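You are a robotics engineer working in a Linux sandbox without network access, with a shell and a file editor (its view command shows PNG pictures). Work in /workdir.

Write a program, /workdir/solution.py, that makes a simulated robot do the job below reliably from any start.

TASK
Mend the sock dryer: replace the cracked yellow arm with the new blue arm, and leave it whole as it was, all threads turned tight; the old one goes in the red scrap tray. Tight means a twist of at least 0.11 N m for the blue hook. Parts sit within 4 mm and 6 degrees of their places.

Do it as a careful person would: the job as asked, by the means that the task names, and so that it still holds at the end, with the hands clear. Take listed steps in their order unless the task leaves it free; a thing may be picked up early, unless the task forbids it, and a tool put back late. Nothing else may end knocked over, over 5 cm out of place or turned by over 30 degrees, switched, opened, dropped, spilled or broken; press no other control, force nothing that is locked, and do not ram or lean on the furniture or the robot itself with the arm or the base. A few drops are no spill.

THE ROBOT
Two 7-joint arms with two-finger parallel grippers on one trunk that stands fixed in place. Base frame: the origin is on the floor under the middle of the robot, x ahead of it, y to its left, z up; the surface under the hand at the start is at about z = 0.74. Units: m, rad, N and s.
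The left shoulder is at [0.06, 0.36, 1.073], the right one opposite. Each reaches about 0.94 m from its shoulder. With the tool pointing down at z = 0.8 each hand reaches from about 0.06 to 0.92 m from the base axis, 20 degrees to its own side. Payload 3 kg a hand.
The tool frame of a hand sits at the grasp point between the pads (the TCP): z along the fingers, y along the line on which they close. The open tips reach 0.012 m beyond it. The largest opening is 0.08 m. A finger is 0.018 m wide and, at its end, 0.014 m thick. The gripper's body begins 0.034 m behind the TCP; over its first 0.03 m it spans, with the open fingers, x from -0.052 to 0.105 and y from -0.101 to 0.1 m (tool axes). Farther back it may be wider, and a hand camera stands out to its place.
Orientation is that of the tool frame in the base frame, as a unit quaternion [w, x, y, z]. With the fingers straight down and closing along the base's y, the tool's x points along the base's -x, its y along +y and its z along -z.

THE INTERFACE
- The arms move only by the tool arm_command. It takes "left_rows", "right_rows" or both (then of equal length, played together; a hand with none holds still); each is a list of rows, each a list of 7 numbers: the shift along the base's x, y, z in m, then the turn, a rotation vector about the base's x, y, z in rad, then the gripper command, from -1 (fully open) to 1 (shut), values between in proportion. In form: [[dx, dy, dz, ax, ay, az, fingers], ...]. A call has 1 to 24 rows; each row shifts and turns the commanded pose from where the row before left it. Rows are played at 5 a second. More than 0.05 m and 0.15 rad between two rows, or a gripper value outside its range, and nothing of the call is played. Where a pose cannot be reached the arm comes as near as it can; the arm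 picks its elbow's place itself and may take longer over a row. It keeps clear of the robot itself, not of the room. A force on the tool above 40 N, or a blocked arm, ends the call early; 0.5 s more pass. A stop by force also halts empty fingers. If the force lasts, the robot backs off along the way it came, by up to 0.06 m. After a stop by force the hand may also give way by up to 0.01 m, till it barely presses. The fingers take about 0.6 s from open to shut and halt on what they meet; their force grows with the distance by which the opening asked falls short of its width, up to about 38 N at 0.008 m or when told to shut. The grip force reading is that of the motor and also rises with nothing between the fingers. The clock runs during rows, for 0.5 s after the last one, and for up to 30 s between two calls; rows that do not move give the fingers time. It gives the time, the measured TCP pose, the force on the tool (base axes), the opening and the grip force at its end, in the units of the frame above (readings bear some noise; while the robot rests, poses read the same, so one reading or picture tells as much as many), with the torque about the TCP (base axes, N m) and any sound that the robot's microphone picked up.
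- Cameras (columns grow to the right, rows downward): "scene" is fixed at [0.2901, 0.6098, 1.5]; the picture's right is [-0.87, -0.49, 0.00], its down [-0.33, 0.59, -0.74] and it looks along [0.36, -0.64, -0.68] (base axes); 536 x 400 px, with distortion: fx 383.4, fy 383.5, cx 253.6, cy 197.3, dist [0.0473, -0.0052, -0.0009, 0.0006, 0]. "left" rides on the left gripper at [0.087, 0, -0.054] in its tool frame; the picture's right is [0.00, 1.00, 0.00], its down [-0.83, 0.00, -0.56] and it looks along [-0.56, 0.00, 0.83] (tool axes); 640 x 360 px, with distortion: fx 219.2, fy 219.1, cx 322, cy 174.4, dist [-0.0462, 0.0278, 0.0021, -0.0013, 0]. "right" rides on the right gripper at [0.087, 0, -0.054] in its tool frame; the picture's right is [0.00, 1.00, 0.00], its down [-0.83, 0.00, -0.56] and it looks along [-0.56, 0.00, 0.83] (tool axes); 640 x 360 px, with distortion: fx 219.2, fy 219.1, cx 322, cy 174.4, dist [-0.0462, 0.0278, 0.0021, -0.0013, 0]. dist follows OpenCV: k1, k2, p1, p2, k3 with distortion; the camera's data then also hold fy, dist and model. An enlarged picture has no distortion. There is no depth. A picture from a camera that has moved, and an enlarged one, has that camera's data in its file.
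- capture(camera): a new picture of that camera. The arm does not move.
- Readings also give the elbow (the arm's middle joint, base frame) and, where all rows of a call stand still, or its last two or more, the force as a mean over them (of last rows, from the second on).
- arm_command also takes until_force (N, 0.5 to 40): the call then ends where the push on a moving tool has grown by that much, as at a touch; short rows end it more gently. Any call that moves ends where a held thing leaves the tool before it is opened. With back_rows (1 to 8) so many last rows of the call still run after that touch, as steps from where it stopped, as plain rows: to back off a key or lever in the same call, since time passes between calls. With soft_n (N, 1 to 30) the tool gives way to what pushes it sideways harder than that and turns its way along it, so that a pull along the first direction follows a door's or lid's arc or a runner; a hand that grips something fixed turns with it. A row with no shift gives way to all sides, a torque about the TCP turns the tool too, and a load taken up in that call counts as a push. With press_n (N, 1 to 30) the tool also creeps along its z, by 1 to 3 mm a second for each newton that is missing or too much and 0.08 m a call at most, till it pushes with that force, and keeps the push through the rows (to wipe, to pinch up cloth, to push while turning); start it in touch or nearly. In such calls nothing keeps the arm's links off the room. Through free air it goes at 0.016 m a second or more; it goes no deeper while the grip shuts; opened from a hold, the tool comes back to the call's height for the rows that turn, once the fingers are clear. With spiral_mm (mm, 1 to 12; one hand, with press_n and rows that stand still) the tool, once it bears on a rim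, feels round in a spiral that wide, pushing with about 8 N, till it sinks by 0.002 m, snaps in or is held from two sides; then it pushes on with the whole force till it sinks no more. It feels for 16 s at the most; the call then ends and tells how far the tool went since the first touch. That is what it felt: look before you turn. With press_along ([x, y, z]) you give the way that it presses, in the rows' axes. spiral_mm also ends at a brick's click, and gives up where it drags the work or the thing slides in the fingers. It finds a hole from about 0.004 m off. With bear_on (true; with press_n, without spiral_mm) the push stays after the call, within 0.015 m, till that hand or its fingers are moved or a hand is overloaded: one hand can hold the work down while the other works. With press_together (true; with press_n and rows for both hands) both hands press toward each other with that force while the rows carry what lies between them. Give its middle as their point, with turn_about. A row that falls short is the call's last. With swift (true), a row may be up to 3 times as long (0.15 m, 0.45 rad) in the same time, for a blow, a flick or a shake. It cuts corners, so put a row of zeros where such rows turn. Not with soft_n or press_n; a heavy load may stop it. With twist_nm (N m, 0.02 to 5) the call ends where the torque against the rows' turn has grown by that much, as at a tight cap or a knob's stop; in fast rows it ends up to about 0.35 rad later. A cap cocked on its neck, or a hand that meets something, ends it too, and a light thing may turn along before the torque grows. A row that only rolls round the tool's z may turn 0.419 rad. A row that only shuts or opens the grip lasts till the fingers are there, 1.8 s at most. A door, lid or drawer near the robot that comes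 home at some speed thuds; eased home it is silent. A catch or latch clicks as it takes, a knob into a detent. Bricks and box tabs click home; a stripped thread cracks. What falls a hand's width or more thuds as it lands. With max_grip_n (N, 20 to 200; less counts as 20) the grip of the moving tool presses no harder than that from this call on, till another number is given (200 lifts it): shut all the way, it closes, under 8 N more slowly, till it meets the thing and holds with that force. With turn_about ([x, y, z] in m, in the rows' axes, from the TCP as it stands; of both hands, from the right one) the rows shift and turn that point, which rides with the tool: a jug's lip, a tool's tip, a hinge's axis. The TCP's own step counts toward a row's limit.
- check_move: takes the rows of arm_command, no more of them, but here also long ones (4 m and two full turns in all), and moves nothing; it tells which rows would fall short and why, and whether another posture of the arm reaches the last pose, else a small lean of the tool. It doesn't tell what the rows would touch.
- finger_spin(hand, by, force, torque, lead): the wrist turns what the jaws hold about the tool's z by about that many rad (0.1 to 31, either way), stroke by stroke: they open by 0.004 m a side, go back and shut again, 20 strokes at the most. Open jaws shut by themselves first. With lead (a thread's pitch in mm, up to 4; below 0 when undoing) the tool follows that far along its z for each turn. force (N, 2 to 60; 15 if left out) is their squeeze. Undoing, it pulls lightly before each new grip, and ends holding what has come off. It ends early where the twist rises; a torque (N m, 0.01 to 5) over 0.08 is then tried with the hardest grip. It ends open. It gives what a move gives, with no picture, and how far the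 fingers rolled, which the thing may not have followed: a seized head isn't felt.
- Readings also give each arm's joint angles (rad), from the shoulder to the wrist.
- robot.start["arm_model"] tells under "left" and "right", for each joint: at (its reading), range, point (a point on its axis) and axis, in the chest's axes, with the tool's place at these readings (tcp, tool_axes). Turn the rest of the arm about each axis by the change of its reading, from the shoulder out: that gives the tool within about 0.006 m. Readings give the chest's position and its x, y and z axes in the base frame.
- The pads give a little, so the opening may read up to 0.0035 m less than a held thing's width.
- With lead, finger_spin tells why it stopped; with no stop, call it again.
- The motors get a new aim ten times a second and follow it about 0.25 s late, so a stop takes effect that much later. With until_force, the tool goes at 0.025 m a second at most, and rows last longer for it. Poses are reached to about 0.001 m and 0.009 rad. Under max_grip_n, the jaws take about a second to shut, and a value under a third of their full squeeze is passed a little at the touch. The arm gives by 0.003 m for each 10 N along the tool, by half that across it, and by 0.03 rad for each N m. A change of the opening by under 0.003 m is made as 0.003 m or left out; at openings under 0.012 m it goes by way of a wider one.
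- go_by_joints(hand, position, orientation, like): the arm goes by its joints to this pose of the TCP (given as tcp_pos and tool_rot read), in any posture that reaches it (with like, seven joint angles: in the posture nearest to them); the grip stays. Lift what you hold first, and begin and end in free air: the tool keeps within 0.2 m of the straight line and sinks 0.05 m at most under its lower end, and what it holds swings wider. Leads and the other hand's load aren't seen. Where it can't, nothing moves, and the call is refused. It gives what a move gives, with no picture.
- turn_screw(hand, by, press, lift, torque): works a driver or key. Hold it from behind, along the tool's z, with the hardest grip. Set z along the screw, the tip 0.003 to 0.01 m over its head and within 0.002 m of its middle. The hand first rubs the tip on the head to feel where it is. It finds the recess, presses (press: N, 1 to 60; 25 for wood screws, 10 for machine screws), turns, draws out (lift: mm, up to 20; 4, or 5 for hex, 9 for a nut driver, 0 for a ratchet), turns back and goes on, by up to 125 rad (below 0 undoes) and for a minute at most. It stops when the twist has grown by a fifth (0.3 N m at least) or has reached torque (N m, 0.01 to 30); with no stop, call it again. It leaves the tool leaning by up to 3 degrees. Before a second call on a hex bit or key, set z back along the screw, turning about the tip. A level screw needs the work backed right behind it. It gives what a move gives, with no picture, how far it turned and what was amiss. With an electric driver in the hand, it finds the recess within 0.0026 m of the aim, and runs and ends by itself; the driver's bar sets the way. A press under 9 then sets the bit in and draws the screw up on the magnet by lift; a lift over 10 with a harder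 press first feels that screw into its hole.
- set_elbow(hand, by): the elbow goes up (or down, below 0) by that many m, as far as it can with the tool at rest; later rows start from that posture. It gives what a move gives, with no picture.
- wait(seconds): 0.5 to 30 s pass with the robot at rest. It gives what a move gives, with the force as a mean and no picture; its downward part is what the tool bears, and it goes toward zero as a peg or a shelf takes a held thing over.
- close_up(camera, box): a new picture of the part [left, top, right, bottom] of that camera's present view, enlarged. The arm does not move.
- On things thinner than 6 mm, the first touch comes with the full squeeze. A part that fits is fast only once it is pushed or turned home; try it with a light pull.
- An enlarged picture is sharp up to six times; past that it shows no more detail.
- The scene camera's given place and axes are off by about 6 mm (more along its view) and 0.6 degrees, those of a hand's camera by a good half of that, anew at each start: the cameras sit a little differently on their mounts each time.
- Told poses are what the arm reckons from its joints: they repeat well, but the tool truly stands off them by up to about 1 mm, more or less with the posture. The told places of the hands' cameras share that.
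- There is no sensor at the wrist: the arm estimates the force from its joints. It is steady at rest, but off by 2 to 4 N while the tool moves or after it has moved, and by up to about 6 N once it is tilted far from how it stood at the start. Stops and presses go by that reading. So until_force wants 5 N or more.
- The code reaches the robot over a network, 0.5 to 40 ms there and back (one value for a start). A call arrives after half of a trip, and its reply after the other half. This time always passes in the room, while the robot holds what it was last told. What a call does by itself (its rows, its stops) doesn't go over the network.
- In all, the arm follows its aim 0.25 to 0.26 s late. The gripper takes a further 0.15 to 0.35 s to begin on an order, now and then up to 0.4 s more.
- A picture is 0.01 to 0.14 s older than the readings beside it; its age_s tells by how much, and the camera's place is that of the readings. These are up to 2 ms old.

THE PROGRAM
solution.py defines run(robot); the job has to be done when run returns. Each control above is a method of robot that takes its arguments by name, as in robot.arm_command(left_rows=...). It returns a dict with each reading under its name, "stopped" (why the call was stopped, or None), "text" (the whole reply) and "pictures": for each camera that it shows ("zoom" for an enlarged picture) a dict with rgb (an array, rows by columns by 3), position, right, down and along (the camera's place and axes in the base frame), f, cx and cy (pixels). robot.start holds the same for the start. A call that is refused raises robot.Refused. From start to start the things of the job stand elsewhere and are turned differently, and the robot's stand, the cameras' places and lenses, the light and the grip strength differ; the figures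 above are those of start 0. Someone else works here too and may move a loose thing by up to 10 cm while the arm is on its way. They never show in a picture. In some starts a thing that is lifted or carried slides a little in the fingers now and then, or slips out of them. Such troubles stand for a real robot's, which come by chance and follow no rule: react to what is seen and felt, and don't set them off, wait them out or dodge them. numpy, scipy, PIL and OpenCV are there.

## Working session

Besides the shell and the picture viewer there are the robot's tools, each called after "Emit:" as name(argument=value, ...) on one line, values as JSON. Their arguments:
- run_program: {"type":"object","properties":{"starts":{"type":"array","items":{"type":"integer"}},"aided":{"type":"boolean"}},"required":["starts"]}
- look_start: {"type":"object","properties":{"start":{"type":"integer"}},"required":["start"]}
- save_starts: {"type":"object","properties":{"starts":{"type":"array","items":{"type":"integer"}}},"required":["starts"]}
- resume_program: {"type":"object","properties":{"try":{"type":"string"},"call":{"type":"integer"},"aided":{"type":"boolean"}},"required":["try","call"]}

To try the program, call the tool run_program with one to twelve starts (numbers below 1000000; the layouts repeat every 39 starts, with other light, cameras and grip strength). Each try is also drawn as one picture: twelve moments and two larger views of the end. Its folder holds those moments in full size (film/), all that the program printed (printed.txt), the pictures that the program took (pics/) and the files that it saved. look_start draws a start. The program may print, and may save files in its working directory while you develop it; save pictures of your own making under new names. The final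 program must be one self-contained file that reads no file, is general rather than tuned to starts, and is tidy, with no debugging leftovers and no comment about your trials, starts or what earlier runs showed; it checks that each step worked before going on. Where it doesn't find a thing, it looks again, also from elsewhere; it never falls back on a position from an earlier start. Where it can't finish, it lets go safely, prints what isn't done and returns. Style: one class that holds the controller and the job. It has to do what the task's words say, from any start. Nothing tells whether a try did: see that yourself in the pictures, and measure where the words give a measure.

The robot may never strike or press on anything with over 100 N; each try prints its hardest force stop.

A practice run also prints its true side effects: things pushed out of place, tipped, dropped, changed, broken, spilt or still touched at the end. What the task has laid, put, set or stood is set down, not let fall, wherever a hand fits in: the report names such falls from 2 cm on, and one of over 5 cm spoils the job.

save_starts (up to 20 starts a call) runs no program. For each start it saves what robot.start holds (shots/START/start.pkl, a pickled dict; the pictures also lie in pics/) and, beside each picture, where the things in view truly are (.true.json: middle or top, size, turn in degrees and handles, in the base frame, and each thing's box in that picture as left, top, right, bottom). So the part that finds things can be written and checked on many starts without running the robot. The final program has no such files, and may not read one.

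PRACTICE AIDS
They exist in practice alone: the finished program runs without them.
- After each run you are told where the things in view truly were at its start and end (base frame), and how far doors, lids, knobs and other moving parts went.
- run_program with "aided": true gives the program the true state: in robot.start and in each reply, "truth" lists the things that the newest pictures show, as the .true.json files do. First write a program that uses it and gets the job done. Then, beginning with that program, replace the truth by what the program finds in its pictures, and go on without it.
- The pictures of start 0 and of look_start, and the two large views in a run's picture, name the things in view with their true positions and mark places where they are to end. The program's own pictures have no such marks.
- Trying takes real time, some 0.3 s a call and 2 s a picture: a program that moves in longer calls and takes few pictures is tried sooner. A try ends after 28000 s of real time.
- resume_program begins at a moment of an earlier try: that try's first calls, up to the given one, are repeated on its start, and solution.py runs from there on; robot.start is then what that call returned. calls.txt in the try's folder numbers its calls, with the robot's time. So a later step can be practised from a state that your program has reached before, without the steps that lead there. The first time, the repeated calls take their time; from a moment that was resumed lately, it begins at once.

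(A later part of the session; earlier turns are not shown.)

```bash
            if self.solve_mount(hand, wide, close):
                self.survey_views += wide
                return
        raise RuntimeError(f"the {hand} camera could not be calibrated")

    def solve_mount(self, hand, wide, close):
        to_camera = inv(self.told_mount[hand])
        shifts = np.mgrid[-9:10:1.5, -9:10:1.5, -15:16:3].reshape(3, -1).T / 1000
        score = 0
        for view in close:
            pads, stems = self.fingers(view["opening"], 0)
            points, normals = self.outline(view, to_camera, pads, [apply(to_camera, stem) for stem in stems])
            flat = self.pixels(view, apply(to_camera, points) + shifts[:, None])
            black, step = self.mask(view, "black"), 0.012 * view["f"] * normals
            score += (self.sample(black, flat - step) - self.sample(black, flat + step)).mean(1)
        mount = self.mount[hand] = self.told_mount[hand] @ frame(-shifts[np.argmax(score)])
        bars = self.sound_arms([self.BAR])
        middle = [apply(self.dryer[hand], lathe([(0.045, -0.04), (0.045, 0.01), (0.03, 0.105)], 16))]
        dryer, _ = self.refine(wide, bars, "blue", self.dryer[hand], (0.02, 0.02, 0.003, 1e-4, 1e-4, 0.06),
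                               hiders=middle, reach=0.015)
        models = [(view, self.fingers(view["opening"], 0)[0], "black",
                   [apply(inv(mount), stem) for stem in self.fingers(view["opening"])[1]]) for view in close]
        models += [(view, bars, "blue", self.in_the_way(view, middle)) for view in wide]

        def solution(x):
            return mount @ frame(x[:3], x[3:6]), dryer @ frame(x[6:9], (0, 0, x[9]))

        def poses(x):
            camera, star = solution(x)
            return [inv(camera)] * len(close) + [inv(view["tool"] @ camera) @ star for view in wide]

        x, shares = self.fit(models, poses, [0.003] * 3 + [0.008] * 3 + [0.005] * 3 + [0.02], 0.004)
        if shares.min() < 0.5:
            return False
        self.mount[hand], self.dryer[hand] = solution(x)
        self.table = self.dryer[hand][2, 3] - self.HUB_HEIGHT
        return True
E
cat > t1.py <<'E'
import pickle,sys,time,json,numpy as np
sys.path.insert(0,'src')
from main import *
np.set_printoptions(precision=1,suppress=True,linewidth=200)
class R: pass
for s in range(40):
    r=R(); r.start=pickle.load(open(f'shots/{s}/start.pkl','rb'))
    H=np.array([t for c in ('scene','left','right') for t in json.load(open(f'shots/{s}/pics/000_{c}.true.json'))['things'] if t['name']=='hub lid'][0]['centre'])
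    t=time.time(); j=DryerRepair(r)
    for h in ('right','left'): j.note(j.view(h,r.start['pictures'][h]))
    f=lambda T,p,y,per=2*np.pi:'None' if T is None else f"{(T[:2,3]-H[:2]-p)*1000} {np.degrees(wrap(heading(T)-np.radians(y),per)):.0f}"
    print(s,'D',f(j.dryer.get('left'),(0,0),150),'S',f(j.rack,(-.0855,-.33),0),'T',f(j.pose.get('tray'),(0,.34),0,np.pi),round(time.time()-t,1))
E
python3 t1.py
```

```text
0 D [-6.9 -5.7] 2 S [-0.1  0.4] 1 T [-10.2 -14.7] 1 0.6
1 D [-7.1 -5.2] 2 S [-4.2 -0.6] 1 T [-8.8 -6.7] -1 0.6
2 D [-6.2 -6.8] 2 S [-5.2 13.5] -1 T [ -6.6 -17.1] 0 0.5
3 D [-1.3 -1.3] -2 S [-4.2 -0.9] 1 T [-8.1  5.5] 0 0.7
4 D [-5.4 -0.8] 2 S [-0.8 -1.9] -0 T [-8.6 -8.1] 1 0.5
5 D [ 3.5 -5.1] -2 S [-7.5  1.3] 1 T [ 8.4 -8.2] -0 0.5
6 D [-4.  -4.5] -2 S [2.1 4.1] -0 T [-3.9 -6.7] -3 0.4
7 D [ 3.6 -7.4] -2 S [ 2.  -5.4] -1 T [ 2.9 -8.6] -3 0.4
8 D [-7.1 -0.9] 2 S None T [-8.7 -6.6] 0 0.5
9 D [ 0.7 -0.2] -2 S [-2.4 -6.3] -1 T [-5.3 -1.7] -0 0.5
10 D [-0.3 -5.8] -2 S [-4.3  4.2] 1 T [  2.4 -12.7] -1 0.5
11 D [-4.2 -7.8] 2 S [-7.8  0.3] -0 T [ -5.7 -18.3] -0 0.4
12 D [-0.4 -3.2] -2 S [-4.5 -2.5] 2 T [-1.9 -4.1] -3 0.4
13 D [ 3.6 -8.7] -2 S [5.2 5.2] 1 T [  6.4 -16.7] -0 0.6
14 D [-10.2  -7. ] 2 S [-6.6 -4.1] 2 T [-14.2 -13.8] 0 0.5
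15 D [-1.9 -1.8] -2 S [-6.4  2.7] -0 T [-4.7  7.6] -1 0.4
16 D [-1.6  1. ] -2 S [-3.1  8. ] -0 T [ 1.4 -4. ] -1 0.5
17 D [3.7 2.9] 2 S [ 3.9 -3.2] -0 T [ 6.4 13.5] 0 0.4
18 D [ 2.8 -4.3] 2 S [-0.  -9.1] -0 T [-1.3 -8.2] -2 0.5
19 D [-1.  -3.9] 2 S [-1.7  4.4] 2 T [ -2.1 -10.3] -1 0.5
20 D [-7.6 -2.3] 2 S [-2.3 -0.6] 2 T [ -8.  -10.5] -1 0.5
21 D [-5.  -2.8] -2 S None T [-6.5 -7.6] -0 0.5
22 D [-4.4 -2.3] 2 S None T [-6.1 -9.9] 0 0.5
23 D [-7.2  0.3] 2 S [-2.1  6.1] 0 T [-10.1  -7.4] 1 0.4
24 D [-8.2 -0.8] -2 S None T [-10.  -2.] -1 0.5
25 D [ 0.5 -2.3] 2 S None T [-0.2 -6.9] -1 0.5
26 D [-8.7  2.7] 2 S None T [-6.5 -0.6] 0 0.6
27 D [ 1.  -4.6] 2 S None T [ -1.4 -10.9] -0 0.5
28 D [-6.2 -3.5] 2 S [-1.5 10.1] 0 T [-10.   -6.2] -3 0.5
29 D [-2.2 -4.1] -2 S [ 1.1 -6.2] -0 T [ -1.8 -10.7] -0 0.5
30 D [-0.1 -0.1] -2 S [-10.2   5.7] 0 T [ 1.2 -5.8] -1 0.5
31 D [-1.9 -7.4] -2 S None T [-2.5 -3.6] -1 0.5
32 D [-7.2 -2. ] -2 S [-9.2  4.7] 0 T [-8.2 -9.8] -0 0.4
33 D [ 3.7 -3.8] -2 S None T [ 5.6 -9.5] -0 0.5
34 D [ 1.9 -2.9] -2 S [1.7 2. ] -2 T [-2.3 -2.9] 2 0.4
35 D [ -8. -11.] 2 S [ 9.2 -7. ] 0 T [ -7.8 -18.9] 0 0.6
36 D [-8.9 -4.8] 2 S [16.1  2.1] -2 T [-12.  -13.7] -0 0.6
37 D [-5.2 -8.6] -2 S [ 3.1 -0.2] 0 T [ -5.5 -11.5] -1 0.6
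38 D [-2.5 -0.2] 2 S [-4.  -3.1] -1 T [-5.2 -0.5] -3 0.6
39 D [-9.9 -5.8] 2 S [-4.3  0.5] 3 T [-10.9 -10.6] 0 0.6
```

```bash
cd /workdir && ls && cat src/main.py
```

```text
base.py
e1.py
e10.py
e2.py
e3.py
e4.py
e5.py
e6.py
e7.py
e8.py
e9.py
m.png
m1.py
m2.png
m2.py
mk.sh
mont.py
mounts.pkl
pics
runs
shots
solution.py
src
start0
t1.py
tab.py
vis0.py
"""Mend the sock dryer: swap the cracked yellow arm for the new blue one.

The hook is unscrewed, the hub lid lifted off, the old arm laid in the scrap tray, the new
arm let into its slot, and lid and hook are put back and tightened.  All parts are found by
fitting the outlines of simple solid models to the hand cameras' pictures.
Poses are 4 x 4 matrices; lengths are in m, angles in rad.
"""
import cv2
import numpy as np
from numpy.linalg import inv, norm
from scipy.spatial.transform import Rotation


def frame(shift=(0, 0, 0), turn=(0, 0, 0)):
    """Pose from a shift and a rotation vector or matrix."""
    turn = np.asarray(turn, float)
    pose = np.eye(4)
    pose[:3, :3] = turn if turn.ndim == 2 else cv2.Rodrigues(turn)[0]
    pose[:3, 3] = shift
    return pose


def apply(pose, points):
    return np.asarray(points, float) @ pose[:3, :3].T + pose[:3, 3]


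def rotvec(pose):
    return Rotation.from_matrix(pose[:3, :3]).as_rotvec()


def heading(pose):
    """The part of a pose's rotation that is a turn about the vertical."""
    _, _, z, w = Rotation.from_matrix(pose[:3, :3]).as_quat()
    return wrap(2 * np.arctan2(z, w))


def tilt(pose):
    return np.arccos(np.clip(pose[2, 2], -1, 1))


def wrap(angle, period=2 * np.pi):
    return (angle + period / 2) % period - period / 2


def raised(pose, by):
    return frame((0, 0, by)) @ pose


def box(xs, ys, zs, bevel=0.0):
    """Corner points of a box, with rounded edges if a bevel is given."""
    cuts = [(0, 1, 1), (1, 0, 1), (1, 1, 0), (.3, .3, 1), (.3, 1, .3), (1, .3, .3)]
    cuts = bevel * np.array(cuts if bevel else cuts[:1])
    return np.vstack([np.array([x, y, z]) + cuts * (i, j, k)
                      for i, x in zip((1, -1), sorted(xs))
                      for j, y in zip((1, -1), sorted(ys))
                      for k, z in zip((1, -1), sorted(zs))])


def lathe(profile, sides=36):
    """Corner points of a solid of revolution about z; profile holds (radius, z) pairs."""
    a = np.arange(sides) * 2 * np.pi / sides
    return np.vstack([np.c_[r * np.cos(a), r * np.sin(a), np.full(sides, z)] for r, z in profile])


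def wire(path, radius):
    """Convex pieces of a round wire along a path in the x-z plane."""
    path = np.array(path)
    ways = np.gradient(path, axis=0)
    ways /= norm(ways, axis=1)[:, None]
    c, s = radius * np.cos(np.arange(12) * np.pi / 6), radius * np.sin(np.arange(12) * np.pi / 6)
    rings = [np.c_[x - c * dz, s, z + c * dx] for (x, z), (dx, dz) in zip(path, ways)]
    return [np.vstack(rings[i:i + 2]) for i in range(len(rings) - 1)]


class DryerRepair:
    """Robot control, vision and the job."""

    SIDE = {"left": 1, "right": -1}
    DOWN = np.diag([-1.0, 1.0, -1.0, 1.0])
    REACH = 0.79                     # from the shoulder, with the fingers pointing down
    TABLE_COLOUR = np.array([136.0, 120.0, 91.0])

    # The dryer's frame: middle of the hub's top, x along the slot to be mended.
    HUB_HEIGHT, SLOT_START, ARM_SAG = 0.081, 0.016, 0.025
    HUB = lathe([(0.039, -0.05), (0.039, 0.0)], 16)
    STUD = lathe([(0.004, 0.0), (0.004, 0.033)], 8)
    PITCH = 0.00125
    # An arm's frame: top of the bar's inner end, x along the bar.
    BAR = box((0, 0.157), (-0.005, 0.005), (-0.0118, 0), 0.0014)
    TENON = box((0, 0.012), (-0.0048, 0.0048), (-0.038, -0.01), 0.001)
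    PEGS = [np.vstack([box((x - 0.009, x + 0.009), (-0.005, 0.005), (-0.024, -0.02)),
                       box((x - 0.003, x + 0.003), (-0.005, 0.005), (-0.07, -0.066))])
            for x in (0.079, 0.142)]
    RACK_HEIGHT = 0.092
    RACK = [box((-0.01, 0.024), (-0.014, 0.014), (-0.092, -0.013)),
            box((0.104, 0.116), (-0.01, 0.01), (-0.092, -0.013)),
            box((-0.012, 0.125), (-0.015, 0.015), (-0.092, -0.085))]
    # Lid, hook and tray have their frames in the middle of their undersides.
    LID_HEIGHT = 0.018
    LID = [lathe([(0.038, 0), (0.038, 0.005)]), lathe([(0.016, 0.005), (0.016, 0.018)], 16)]
    HOOK = [lathe([(0.015, 0), (0.015, 0.016), (0.0127, 0.0195), (0.006, 0.0223)], 12)] + wire(
        [(0, 0.02), (0, 0.032)] + [(0.021 * np.cos(a), 0.0593 + 0.021 * np.sin(a))
                                   for a in np.radians(np.linspace(-128, -385, 15))], 0.0039)
    TRAY = [np.vstack([box((-0.115, 0.115), (-0.075, 0.075), (0.024, 0.03), 0.003),
                       box((-0.104, 0.104), (-0.064, 0.064), (0, 0.004))])]
    TRAY_FLOOR = 0.004

    # name: (colour, pieces of that colour, other pieces)
    THINGS = {"hook": ("blue", HOOK, []),
              "lid": ("grey", LID, []),
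              "old arm": ("yellow", [BAR, TENON] + PEGS, []),
              "new arm": ("blue", [BAR, TENON], PEGS),
              "tray": ("red", TRAY, [])}
    # name: (grasp point in the thing's frame, width there, opening on the way to it)
    GRASPS = {"hook": ((0, 0, 0.079), 0.008, 0.04),
              "lid": ((0, 0, 0.0195), 0.032, 0.054),
              "old arm": ((0.11, 0, -0.004), 0.01, 0.032),
              "new arm": ((0.08, 0, -0.004), 0.01, 0.032)}

    def __init__(self, robot):
        self.robot = robot
        self.now = robot.start
        self.table = 0.74
        self.jaws = dict.fromkeys(self.SIDE, -1.0)
        self.shoulder, self.roll_range, self.told_mount, self.mount, self.gain = {}, {}, {}, {}, {}
        for hand in self.SIDE:
            model = robot.start["arm_model"][hand]
            self.shoulder[hand] = np.add(robot.start["chest position"], model["point"][0])
            self.roll_range[hand] = np.sort(self.SIDE[hand] * np.array(model["range"][-1]))
            picture = robot.start["pictures"][hand]
            self.told_mount[hand] = inv(self.tool(hand)) @ self.told_camera(picture)
            self.mount[hand] = self.told_mount[hand]
            self.gain[hand] = self.white_balance(picture)
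        self.dryer = {}              # hand: the dryer's pose as that hand sees it
        self.pose = {}               # name: last known pose of a thing that is not in a hand
        self.held = {}               # hand: (name, pose of the thing in the tool's frame)
        self.rack = None
        self.survey_views = []

    # ------------------------------------------------------------------ moving

    def tool(self, hand):
        w, x, y, z = self.now[hand + "_tool_rot"]
        return frame(self.now[hand + "_tcp_pos"], Rotation.from_quat([x, y, z, w]).as_matrix())

    def opening(self, hand):
        return self.now[hand + "_opening"]

    def pointing_down(self, place, yaw):
        """Tool pose with the fingers down and the camera looking along yaw."""
        return frame(place, (0, 0, yaw)) @ self.DOWN

    def azimuth(self, hand, place):
        dx, dy = place[:2] - self.shoulder[hand][:2]
        return np.arctan2(dy, dx)

    def stretch(self, hand, place):
        return norm(place[:2] - self.shoulder[hand][:2])

    def roll(self, hand, pose):
        """How far the wrist is turned from the middle of its range at this tool pose."""
        middle = self.azimuth(hand, pose[:3, 3]) + self.roll_range[hand].mean()
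        return wrap(heading(pose @ self.DOWN) - middle)

    def roll_limit(self, hand):
        return np.ptp(self.roll_range[hand]) / 2 - 0.2

    def can_reach(self, hand, pose):
        return (0.22 < self.stretch(hand, pose[:3, 3]) < self.REACH
                and abs(self.roll(hand, pose)) < self.roll_limit(hand))

    def play(self, hand, steps, **options):
        """Play rows of (shift, turn) with the present grip; returns why they stopped, if they did."""
        rows = [[*map(float, step), self.jaws[hand]] for step in steps]
        for first in range(0, len(rows), 24):
            self.now = self.robot.arm_command(**{hand + "_rows": rows[first:first + 24]}, **options)
            if self.now["stopped"]:
                break
        return self.now["stopped"]

    def follow(self, hand, poses, **options):
        poses = [self.tool(hand)] + list(poses)
        return self.play(hand, [np.r_[b[:3, 3] - a[:3, 3], rotvec(b @ inv(a))]
                                for a, b in zip(poses, poses[1:])], **options)

    def line(self, hand, start, goal, step):
        """Poses on a straight line that turn the wrist the way its range allows."""
        ends = [pose @ self.DOWN for pose in (start, goal)]
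        yaws = [heading(end) for end in ends]
        leans = [rotvec(frame(turn=(0, 0, -yaw)) @ end) for yaw, end in zip(yaws, ends)]
        turn = wrap(yaws[1] - yaws[0])
        if abs(turn) > 0.3:
            turn += 2 * np.pi * round((self.roll(hand, goal) - self.roll(hand, start) - turn) / (2 * np.pi))
        shift = goal[:3, 3] - start[:3, 3]
        rows = max(norm(shift) / step, (abs(turn) + norm(leans[1] - leans[0])) / 0.13)
        pace = np.ones(max(1, int(np.ceil(rows))))
        if rows > 2:
            pace = np.r_[0.5, pace, 0.5]
        return [frame(start[:3, 3] + t * shift, (0, 0, yaws[0] + t * turn))
                @ frame(turn=leans[0] + t * (leans[1] - leans[0])) @ self.DOWN
                for t in np.cumsum(pace) / pace.sum()]

    def go(self, hand, goal, step=0.04, **options):
        return self.follow(hand, self.line(hand, self.tool(hand), goal, step), **options)

    def move(self, hand, goal, step=0.04):
        """Move through free air; anything that stops the arm is a fault."""
        for _ in range(3):
            stopped = self.go(hand, goal, step)
            self.check_grip(hand)
            if stopped:
                raise RuntimeError(f"the {hand} arm was stopped: {stopped}")
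            if norm(self.tool(hand)[:3, 3] - goal[:3, 3]) < 0.006:
                return
        raise RuntimeError(f"the {hand} hand cannot reach {goal[:3, 3].round(3)}")

    def settle(self, hand, goal, point=(0, 0, 0)):
        """Move, then correct until the given point of the tool is right to a fraction of a mm."""
        self.move(hand, goal)
        for _ in range(4):
            tool = self.tool(hand)
            if norm(apply(tool, point) - apply(goal, point)) < 0.0004 and norm(rotvec(goal @ inv(tool))) < 0.006:
                break
            self.move(hand, goal)

    def travel(self, hand, goal, height=0.0):
        """Rise to a height that clears everything, cross over and come down to the goal."""
        start = self.tool(hand)
        top = max(self.table + max(height, 0.21), goal[2, 3])
        poses = [start]
        for pose in (raised(start, max(0.0, top - start[2, 3])), raised(goal, top - goal[2, 3]), goal):
            if norm(pose - poses[-1]) > 0.002:
                poses += self.line(hand, poses[-1], pose, 0.04)
        if len(poses) > 1:
            stopped = self.follow(hand, poses[1:])
            self.check_grip(hand)
            if stopped:
                raise RuntimeError(f"the {hand} arm was stopped: {stopped}")
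        if norm(self.tool(hand)[:3, 3] - goal[:3, 3]) > 0.006:
            self.move(hand, goal)

    def feel(self, hand, goal, force=8):
        """Go slowly toward the goal until something bears; returns the distance left."""
        left = np.inf
        for _ in range(3):
            stopped = self.go(hand, goal, 0.004, until_force=force)
            self.check_grip(hand)
            before, left = left, norm(self.tool(hand)[:3, 3] - goal[:3, 3])
            if not stopped or before - left < 0.0007:
                break
        return left

    def set_opening(self, hand, width):
        self.jaws[hand] = float(np.clip(1 - width / 0.04, -1, 1))
        self.play(hand, [np.zeros(6)] * 3)

    def check_grip(self, hand):
        """Raise LookupError if the thing that the hand should hold has left it."""
        if hand in self.held:
            name, in_hand = self.held[hand]
            if self.opening(hand) < 0.5 * self.GRASPS[name][1]:
                del self.held[hand]
                self.pose[name] = self.tool(hand) @ in_hand
                raise LookupError(f"the {name} slipped out of the {hand} hand")

    def release(self, hand, width):
        name, in_hand = self.held.pop(hand)
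        self.pose[name] = self.tool(hand) @ in_hand
        self.set_opening(hand, width)

    def park(self, hand):
        home = self.pointing_down(np.r_[self.shoulder[hand][:2] + (0.27, 0), self.table + 0.33], 0)
        if norm(self.tool(hand) - home) > 0.03:
            self.travel(hand, home)

    def work_with(self, hand):
        self.park(self.other(hand))

    def other(self, hand):
        return "left" if hand == "right" else "right"

    # ------------------------------------------------------------------ pictures

    @staticmethod
    def told_camera(picture):
        axes = np.array([picture["right"], picture["down"], picture["along"]]).T
        return frame(picture["position"], Rotation.from_matrix(axes).as_matrix())

    def white_balance(self, picture):
        """Colour gains that give the table top, which fills the middle of the view, its usual colour."""
        rows, columns = picture["rgb"].shape[:2]
        patch = cv2.blur(picture["rgb"].astype(np.float32), (5, 5))
        patch = patch[rows // 5:3 * rows // 5, columns // 3:2 * columns // 3].reshape(-1, 3) + 1
        hue = np.log(patch[:, [0, 2]] / patch[:, 1:2])
        trials = hue[::97]
        alike = norm(hue[None, ::7] - trials[:, None], axis=2) < 0.05
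        usual = trials[alike.sum(1).argmax()]
        return self.TABLE_COLOUR / np.median(patch[norm(hue - usual, axis=1) < 0.08], axis=0)

    def view(self, hand, picture):
        """A picture without distortion or colour cast, with the tool's pose when it was taken."""
        rgb, f = picture["rgb"], picture["f"]
        seen = np.ones(rgb.shape[:2], np.uint8)
        if "dist" in picture:
            lens = [np.array([[f, 0, picture["cx"]], [0, fy, picture["cy"]], [0, 0, 1]])
                    for fy in (picture["fy"], f)]
            maps = cv2.initUndistortRectifyMap(lens[0], np.array(picture["dist"]), None, lens[1],
                                               seen.shape[::-1], cv2.CV_32FC1)
            rgb = cv2.remap(rgb, *maps, cv2.INTER_LINEAR, borderMode=cv2.BORDER_REPLICATE)
            seen = cv2.remap(seen, *maps, cv2.INTER_NEAREST)
        seen[max(0, int(picture["cy"] + 0.76 * f)):] = 0
        seen = cv2.erode(seen, np.ones((9, 9), np.uint8), borderValue=0)
        rgb = cv2.GaussianBlur(rgb.astype(np.float32), (0, 0), 0.7) * np.float32(self.gain[hand])
        return {"hand": hand, "rgb": rgb, "seen": seen, "f": f, "centre": np.array([picture["cx"], picture["cy"]]),
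                "tool": self.told_camera(picture) @ inv(self.told_mount[hand]),
                "opening": self.opening(hand), "masks": {}}

    def look(self, hand, points=None):
        """Take a picture with a hand's camera; given points, an enlarged one that holds them."""
        if points is None:
            return self.view(hand, self.robot.capture(camera=hand)["pictures"][hand])
< truncated lines 351-477 >
...   """
        doubt = np.array(doubt, float)
        x = np.zeros(len(doubt))
        for reach in np.r_[np.geomspace(reach, 0.0012, 5), 0.0012]:
            matches = []
            for (view, pieces, colour, hiders), pose in zip(models, poses(x * doubt)):
                points, normals = self.outline(view, pose, pieces, hiders)
                placed = apply(pose, points)
                flat, scale = self.pixels(view, placed), view["f"] / placed[:, 2]
                offset, found = np.zeros(0), np.zeros(0, bool)
                if len(points):
                    offset, found = self.edges(view, colour, flat, normals, np.maximum(reach * scale, 2.5))
                matches.append((points[found], normals[found], (flat + normals * offset[:, None])[found],
                                scale[found], len(points)))

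            def misfit(x):
                return np.concatenate([((self.pixels(model[0], apply(pose, match[0])) - match[2]) * match[1]).sum(1)
                                       for model, pose, match in zip(models, poses(x * doubt), matches)])

            scale = np.concatenate([match[3] for match in matches])
            noise = np.hypot(0.35, 0.0001 * scale)
            errors = misfit(x)
            slopes = np.stack([(misfit(x + 1e-3 * unit) - errors) / 1e-3 for unit in np.eye(len(x))], 1)
            step = np.zeros(len(x))
            for round_ in range(8):
                width = np.maximum(0.5 * reach * scale * 0.7 ** round_, 1.5 * noise)
                weight = 0.2 / (noise * (1 + ((errors + slopes @ step) / width) ** 2)) ** 2
                step = -np.linalg.solve(slopes.T @ (slopes * weight[:, None]) + np.eye(len(x)),
                                        slopes.T @ (weight * errors) + x)
            x = x + step
        hits = np.split(np.abs(misfit(x)) < 3.5 * noise, np.cumsum([len(match[0]) for match in matches])[:-1])
        return x * doubt, np.array([hit.sum() / max(match[4], 15) for hit, match in zip(hits, matches)])

    def refine(self, views, pieces, colour, pose, doubt, axes=None, hiders=(), reach=0.008):
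        """Fit one model's pose; doubt is its shift and turn along the given axes."""
        axes = pose if axes is None else axes

        def moved(x):
            return axes @ frame(x[:3], x[3:]) @ inv(axes) @ pose

        to_cameras = [inv(self.camera(view)) for view in views]
        x, shares = self.fit([(view, pieces, colour, self.in_the_way(view, hiders)) for view in views],
                             lambda x: [to_camera @ moved(x) for to_camera in to_cameras], doubt, reach)
        return moved(x), shares.mean()

    def from_above(self, view, image, height, corner, cells, cell):
        """An image redrawn as a map of the level plane at the given height."""
        xs, ys = np.meshgrid(corner[0] + cell * np.arange(cells), corner[1] + cell * np.arange(cells))
        points = apply(inv(self.camera(view)), np.dstack([xs, ys, np.full(xs.shape, height)]))
        flat = np.float32(self.pixels(view, points))
        return cv2.remap(np.float32(image), flat[..., 0], flat[..., 1], cv2.INTER_LINEAR) * (points[..., 2] > 0.02)

    def match(self, view, image, pieces, poses, middle, radius):
        """Slide each level pose of a model over the table; (score, pose) for each, the best first."""
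        cell = 0.002 if radius < 0.3 else 0.003
        eye = self.camera(view)[:3, 3]
        centre = np.mean([piece.mean(0) for piece in pieces], axis=0)
        half = int(norm(np.vstack(pieces) - centre, axis=1).max() * 1.5 / cell) + 8
        cells = 2 * (half + int(radius / cell)) + 1
        corner = middle[:2] - cell * (cells // 2)
        maps, found = {}, []
        for pose in poses:
            pose = frame(np.r_[middle[:2] - apply(pose, centre)[:2], 0]) @ pose
            height = round(apply(pose, centre)[2], 3)
            if height not in maps:
                maps[height] = np.float32(self.from_above(view, image, height, corner, cells, cell))
            shape = np.zeros((2 * half + 1,) * 2, np.uint8)
            for piece in pieces:
                rays = apply(pose, piece) - eye
                flat = (eye[:2] + rays[:, :2] * (height - eye[2]) / rays[:, 2:] - middle[:2]) / cell + half
                cv2.fillConvexPoly(shape, cv2.convexHull((flat * 8).round().astype(np.int32)), 1, shift=3)
            rim = cv2.dilate(shape, np.ones((11, 11), np.uint8)) - cv2.dilate(shape, np.ones((3, 3), np.uint8))
            template = np.float32(shape / max(shape.sum(), 1) - rim / max(rim.sum(), 1))
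            _, score, _, at = cv2.minMaxLoc(cv2.matchTemplate(maps[height], template, cv2.TM_CCORR))
            found.append((score, frame(np.r_[cell * (np.array(at) + half - cells // 2), 0]) @ pose))
        return sorted(found, key=lambda item: -item[0])

    # ------------------------------------------------------------------ what stands where

    def slot(self, number=0, sag=0.0):
        """Pose of the arm in one of the six slots, in the dryer's frame."""
        return (frame(turn=(0, 0, number * np.pi / 3)) @ frame((0.03, 0, 0), (0, sag, 0))
                @ frame((self.SLOT_START - 0.03, 0, 0)))

    def sound_arms(self, pieces, sag=ARM_SAG):
        """These pieces of each of the five sound arms, in the dryer's frame."""
        return [apply(self.slot(number, sag), piece) for number in range(1, 6) for piece in pieces]

    def solids(self, hand, but=()):
        """Convex pieces of all that is known to stand on the table, save the things named."""
        pieces = [apply(self.dryer[hand], piece)
                  for piece in [self.HUB, self.STUD] + self.sound_arms([self.BAR] + self.PEGS)]
        if self.rack is not None:
            pieces += [apply(self.rack, piece) for piece in self.RACK]
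        for name, pose in self.pose.items():
            if name not in but:
                pieces += [apply(pose, piece) for piece in self.THINGS[name][1] + self.THINGS[name][2]]
        return pieces

    def lookalikes(self, hand, name):
        """Pieces near which a thing's outline cannot be told from the rest."""
        colour = self.THINGS[name][0]
        own = {"blue": self.sound_arms([self.BAR]), "grey": [self.HUB] + self.sound_arms(self.PEGS)}
        pieces = [apply(self.dryer[hand], piece) for piece in own.get(colour, [])]
        for other, pose in self.pose.items():
            if other != name and self.THINGS[other][0] == colour:
                pieces += [apply(pose, piece) for piece in self.THINGS[other][1]]
        return pieces

    def spot(self, view, name, rests, middle, radius, pieces=None):
        """Search a picture for a thing in any of the given resting poses; (share matched, pose)."""
        colour = self.THINGS[name][0]
        pieces = pieces or self.THINGS[name][1]
        others = self.lookalikes(view["hand"], name)
        taken = cv2.dilate(self.shadow(view, self.in_the_way(view, others)), np.ones((5, 5), np.uint8))
        image = self.mask(view, colour) * (view["seen"] & ~taken)
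        period = {"lid": 0.1, "tray": np.pi}.get(name, 2 * np.pi)
        poses = [frame((0, 0, self.table), (0, 0, yaw)) @ rest
                 for rest in rests for yaw in np.arange(0, period, np.pi / 24)]
        centre = np.mean([piece.mean(0) for piece in pieces], axis=0)
        found = self.match(view, image, pieces, poses, middle, radius)
        if found[0][0] < 0.15:
            return 0.0, None
        found = self.match(view, image, pieces, poses, apply(found[0][1], centre), 0.04)
        fits = [self.refine([view], pieces, colour, pose, (0.01, 0.01, 0.001, 0.01, 0.01, 0.15),
                            frame(apply(pose, centre)), others)[::-1] for _, pose in found[:3]]
        return max(fits, key=lambda item: item[0])

    def find_dryer(self, view):
        """The dryer's pose from its star of arms, or None."""
        spokes = [apply(self.slot(number), box((0.03, 0.157), (-0.005, 0.005), (-0.01, 0))) for number in range(6)]
        eye = self.camera(view)
        ahead = eye[:3, 3] + eye[:3, 2] * (self.table - eye[2, 3]) / eye[2, 2]
        poses = [frame((0, 0, self.table + self.HUB_HEIGHT), (0, 0, yaw)) for yaw in np.radians(range(0, 60, 4))]
        blue, yellow = self.mask(view, "blue") * view["seen"], self.mask(view, "yellow") * view["seen"]
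        score, pose = self.match(view, np.maximum(blue, yellow), spokes, poses, ahead, 0.55)[0]
        if score < 0.25:
            return None
        pose = self.match(view, np.maximum(blue, yellow), spokes, poses, pose[:3, 3], 0.03)[0][1]
        odd = [(yellow - blue)[self.shadow(view, [apply(inv(eye) @ pose, spoke)]) > 0] for spoke in spokes]
        odd = [values.mean() if values.size else -1 for values in odd]
        return pose @ frame(turn=(0, 0, np.argmax(odd) * np.pi / 3)) if max(odd) > 0.15 else None

    def find_spare(self, view):
        """The pose of the new arm on its rack, or None; the rack's block marks the tenon's end."""
        share, pose = self.spot(view, "new arm", [frame((0, 0, self.RACK_HEIGHT))],
                                self.dryer[view["hand"]][:3, 3], 0.6, [self.BAR])
        if share < 0.5:
            return None
        poses = [pose, pose @ frame((0.157, 0, 0), (0, 0, np.pi))]
        brown = [self.mask(view, "brown")[self.shadow(view, [apply(inv(self.camera(view)) @ pose, self.RACK[0])]) > 0]
                 for pose in poses]
        brown = [values.mean() if values.size else 0 for values in brown]
        return poses[np.argmax(brown)] if max(brown) > 0.35 and np.ptp(brown) > 0.15 else None

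    def note(self, view):
        """Add what a wide picture shows to the rough layout."""
        self.survey_views.append(view)
        if not self.dryer:
            pose = self.find_dryer(view)
            if pose is None:
                return
            self.dryer = dict.fromkeys(self.SIDE, pose)
            self.pose.update({"old arm": pose @ self.slot(0, self.ARM_SAG), "lid": pose,
                              "hook": raised(pose, self.LID_HEIGHT)})
        if self.rack is None:
            self.rack = self.find_spare(view)
            if self.rack is not None:
                self.pose["new arm"] = self.rack
        if "tray" not in self.pose:
            share, pose = self.spot(view, "tray", [np.eye(4)], self.dryer[view["hand"]][:3, 3], 0.6)
            if share > 0.5:
                self.pose["tray"] = pose

    def survey(self):
        """Find dryer, new arm and tray, looking from further places for as long as one is missing."""
        for hand in ("right", "left"):
            self.note(self.view(hand, self.robot.start["pictures"][hand]))
        for ahead, aside in ((0.5, 0.1), (0.5, 0.3), (0.62, 0.2), (0.35, 0.2)):
            for hand in self.SIDE:
                if self.rack is not None and "tray" in self.pose:
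                    return
                self.work_with(hand)
                self.travel(hand, self.pointing_down((ahead, self.SIDE[hand] * aside, self.table + 0.38), 0))
                self.note(self.look(hand))
        if self.rack is None or "tray" not in self.pose:
            raise RuntimeError("dryer, new arm and tray were not all found")

    def viewpoint(self, hand, place, height, back=0.1, swing=0.0):
        """A tool pose, height above the table, from which the camera looks at the place."""
        yaw = self.azimuth(hand, place) + swing
        toward = np.array([np.cos(yaw), np.sin(yaw), 0])
        at = np.r_[place[:2], self.table + height] - back * toward
        away = at - self.shoulder[hand]
        away[2] = 0
        at -= away * max(0.0, 1 - (self.REACH - 0.02) / norm(away))
        return self.pointing_down(at, yaw)

    def calibrate(self, hand):
        """Measure how the hand's camera really sits, from its fingers and two views of the dryer."""
        self.work_with(hand)
        for swing in (0.0, 0.4, -0.4):
            hub = self.dryer[hand][:3, 3]
            wide, close, mounts = [], [], []
            for height, back, width in ((0.3, 0.13, 0.08), (0.22, 0.06, 0.035)):
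                self.travel(hand, self.viewpoint(hand, hub, height, back, swing * self.SIDE[hand]))
                self.set_opening(hand, width)
                picture = self.robot.capture(camera=hand)["pictures"][hand]
                mounts.append(inv(self.tool(hand)) @ self.told_camera(picture))
                wide.append(picture)
                span = box((-0.012, 0.012), (-width / 2 - 0.016, width / 2 + 0.016), (-0.008, 0.012))
                close.append(self.look(hand, apply(self.tool(hand), span)))
            self.told_mount[hand] = frame(np.mean(mounts, axis=0)[:3, 3],
                                          Rotation.from_matrix(np.array(mounts)[:, :3, :3]).mean().as_matrix())
            wide = [dict(self.view(hand, picture), opening=view["opening"]) for picture, view in zip(wide, close)]
            if self.solve_mount(hand, wide, close):
                self.survey_views += wide
                return
        raise RuntimeError(f"the {hand} camera could not be calibrated")

    def solve_mount(self, hand, wide, close):
        to_camera = inv(self.told_mount[hand])
        shifts = np.mgrid[-9:10:1.5, -9:10:1.5, -15:16:3].reshape(3, -1).T / 1000
        score = 0
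        for view in close:
            pads, stems = self.fingers(view["opening"], 0)
            points, normals = self.outline(view, to_camera, pads, [apply(to_camera, stem) for stem in stems])
            flat = self.pixels(view, apply(to_camera, points) + shifts[:, None])
            black, step = self.mask(view, "black"), 0.012 * view["f"] * normals
            score += (self.sample(black, flat - step) - self.sample(black, flat + step)).mean(1)
        mount = self.mount[hand] = self.told_mount[hand] @ frame(-shifts[np.argmax(score)])
        bars = self.sound_arms([self.BAR])
        middle = [apply(self.dryer[hand], lathe([(0.045, -0.04), (0.045, 0.01), (0.03, 0.105)], 16))]
        dryer, _ = self.refine(wide, bars, "blue", self.dryer[hand], (0.02, 0.02, 0.003, 1e-4, 1e-4, 0.06),
                               hiders=middle, reach=0.015)
        models = [(view, self.fingers(view["opening"], 0)[0], "black",
                   [apply(inv(mount), stem) for stem in self.fingers(view["opening"])[1]]) for view in close]
        models += [(view, bars, "blue", self.in_the_way(view, middle)) for view in wide]

        def solution(x):
            return mount @ frame(x[:3], x[3:6]), dryer @ frame(x[6:9], (0, 0, x[9]))

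        def poses(x):
            camera, star = solution(x)
            return [inv(camera)] * len(close) + [inv(view["tool"] @ camera) @ star for view in wide]

        x, shares = self.fit(models, poses, [0.003] * 3 + [0.008] * 3 + [0.005] * 3 + [0.02], 0.004)
        if shares.min() < 0.5:
            return False
        self.mount[hand], self.dryer[hand] = solution(x)
        self.table = self.dryer[hand][2, 3] - self.HUB_HEIGHT
        return True
```

```bash
cd /workdir && cat t1.py && cat base.py && cat mk.sh && cat mont.py
```

```text
import pickle,sys,time,json,numpy as np
sys.path.insert(0,'src')
from main import *
np.set_printoptions(precision=1,suppress=True,linewidth=200)
class R: pass
for s in range(40):
    r=R(); r.start=pickle.load(open(f'shots/{s}/start.pkl','rb'))
    H=np.array([t for c in ('scene','left','right') for t in json.load(open(f'shots/{s}/pics/000_{c}.true.json'))['things'] if t['name']=='hub lid'][0]['centre'])
    t=time.time(); j=DryerRepair(r)
    for h in ('right','left'): j.note(j.view(h,r.start['pictures'][h]))
    f=lambda T,p,y,per=2*np.pi:'None' if T is None else f"{(T[:2,3]-H[:2]-p)*1000} {np.degrees(wrap(heading(T)-np.radians(y),per)):.0f}"
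    print(s,'D',f(j.dryer.get('left'),(0,0),150),'S',f(j.rack,(-.0855,-.33),0),'T',f(j.pose.get('tray'),(0,.34),0,np.pi),round(time.time()-t,1))
import numpy as np, cv2, builtins
_L=open('log.txt','w')
def print(*a): builtins.print(*a,file=_L,flush=True)
from scipy.spatial.transform import Rotation as Rot
def q2R(q): return Rot.from_quat([q[1],q[2],q[3],q[0]]).as_matrix()
DOWN=np.diag([-1.,1,-1])
def Rz(a): return Rot.from_rotvec([0,0,a]).as_matrix()
def Ry(a): return Rot.from_rotvec([0,a,0]).as_matrix()
def Rx(a): return Rot.from_rotvec([a,0,0]).as_matrix()
class B:
    def __init__(s,robot):
        s.r=robot; s.st=robot.start; s.g={'left':-1,'right':-1}
    def pose(s,h): return np.array(s.st[h+'_tcp_pos']),q2R(s.st[h+'_tool_rot'])
    def move(s,h,p=None,R=None,g=None,step=0.04,astep=0.14,**kw):
        p0,R0=s.pose(h)
        p=p0 if p is None else np.array(p,float); R=R0 if R is None else R
        if g is not None: s.g[h]=g
        d=p-p0; w=Rot.from_matrix(R@R0.T).as_rotvec()
        n=int(max(1,np.ceil(np.linalg.norm(d)/step),np.ceil(np.linalg.norm(w)/astep)))
        rows=[list(map(float,[*(d/n),*(w/n),s.g[h]]))]*n
        while rows:
            s.st=s.r.arm_command(**{h+'_rows':rows[:24]},**kw); rows=rows[24:]
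            if s.st['stopped']: print('STOP',s.st['stopped']); break
        print('move',h,np.round(p,4),'->',s.st[h+'_tcp_pos'],'F',s.st[h+'_contact_force'],'M',s.st[h+'_moment'],'op',s.st[h+'_opening'])
        return s.st
    def zoom(s,h,P,half=0.05,cam=None):
        """close-up around world point P"""
        p,R=s.pose(h)
        c=p+R@np.array([0.087,0,-0.054])
        rt=R@np.array([0,1.,0]); dn=R@np.array([-0.827,0,-0.562]); al=R@np.array([-0.562,0,0.827])
        d=np.array(P)-c; z=d@al
        u=322+219.2*(d@rt)/z; v=174.4+219.2*(d@dn)/z; hw=219.2*half/z; hh=hw*9/16
        return s.r.close_up(camera=h,box=[int(max(0,u-hw)),int(max(0,v-hh)),int(min(640,u+hw)),int(min(360,v+hh))])
    def lookat(s,h,c,P,up=(0,0,1)):
        """put camera at c looking at P; up = direction which is picture-down (fingers side)"""
        c=np.array(c,float); al=np.array(P)-c; al/=np.linalg.norm(al)
        dn=np.array(up,float); dn-=al*(dn@al); dn/=np.linalg.norm(dn); rt=np.cross(dn,al)
        T=np.array([[0,1.,0],[-0.827,0,-0.562],[-0.562,0,0.827]]).T
        R=np.array([rt,dn,al]).T@T.T
        R=Rot.from_matrix(R).as_matrix()
        return s.move(h,c-R@np.array([0.087,0,-0.054]),R)
    def truth(s,name=None,cam='scene'):
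        r=s.r.capture(camera=cam)
        for t in r['truth'] if isinstance(r['truth'],list) else r['truth']['things']:
            if name is None or name in t['name']: print('   T',t['name'],t.get('centre'),t.get('yaw'),t.get('tilt'),t.get('foot_top_z'))
    def rows(s,h,rows,**kw):
        s.st=s.r.arm_command(**{h+'_rows':[list(map(float,r)) for r in rows]},**kw); s.g[h]=rows[-1][6]
        st=s.st; p,R=s.pose(h)
        print('rows t',st['time'],st[h+'_tcp_pos'],'yaw %.1f'%np.degrees(np.arctan2(-R[1,0],-R[0,0])),'F',st[h+'_contact_force'],'M',st[h+'_moment'],'op',st[h+'_opening'],st[h+'_gripper_force'],'stop',st['stopped'],[l for l in st['text'].split('\n') if not l.startswith(('left_','right_','time','chest','right joints','left joints'))])
        return st
    def grip(s,h,g,**kw): return s.rows(h,[[0,0,0,0,0,0,g]],**kw)

    def fine(s,h,p,R,n=3):
        s.move(h,p,R)
        for i in range(n):
            if np.abs(s.pose(h)[0]-p).max()<0.0003: break
            s.move(h,p,R)
    def snap(s,h,tag,P=None,half=0.05,box=None):
        if box is not None: r=s.r.close_up(camera=h,box=box); pic=r['pictures']['zoom']
        elif P is not None: r=s.zoom(h,P,half); pic=r['pictures']['zoom']
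        else: r=s.r.capture(camera=h); pic=r['pictures'][h]
        if not hasattr(s,'db'): s.db=[]
        s.db.append(dict(tag=tag,hand=h,pic=pic,pos=s.st[h+'_tcp_pos'],rot=s.st[h+'_tool_rot'],op=s.st[h+'_opening'],truth=r.get('truth')))
    def save(s):
        import pickle; pickle.dump(s.db,open('db.pkl','wb'))
#!/bin/bash
cat base.py $1 > solution.py
import sys,cv2,numpy as np
out=sys.argv[1]; cols=int(sys.argv[2]); W=int(sys.argv[3]); fs=sys.argv[4:]
ims=[]
for f in fs:
    im=cv2.imread(f); s=W/im.shape[1]
    im=cv2.resize(im,None,fx=s,fy=s,interpolation=cv2.INTER_AREA if s<1 else cv2.INTER_CUBIC)
    cv2.putText(im,'/'.join(f.split('/')[-3:]).replace('/pics','')[-34:],(3,12),0,0.42,(0,255,0),1)
    ims.append(im)
H=max(i.shape[0] for i in ims)
rows=(len(ims)+cols-1)//cols
M=np.zeros((rows*H,cols*W,3),np.uint8)
for k,i in enumerate(ims):
    M[k//cols*H:k//cols*H+i.shape[0],k%cols*W:k%cols*W+min(W,i.shape[1])]=i[:,:W]
cv2.imwrite(out,M)
```

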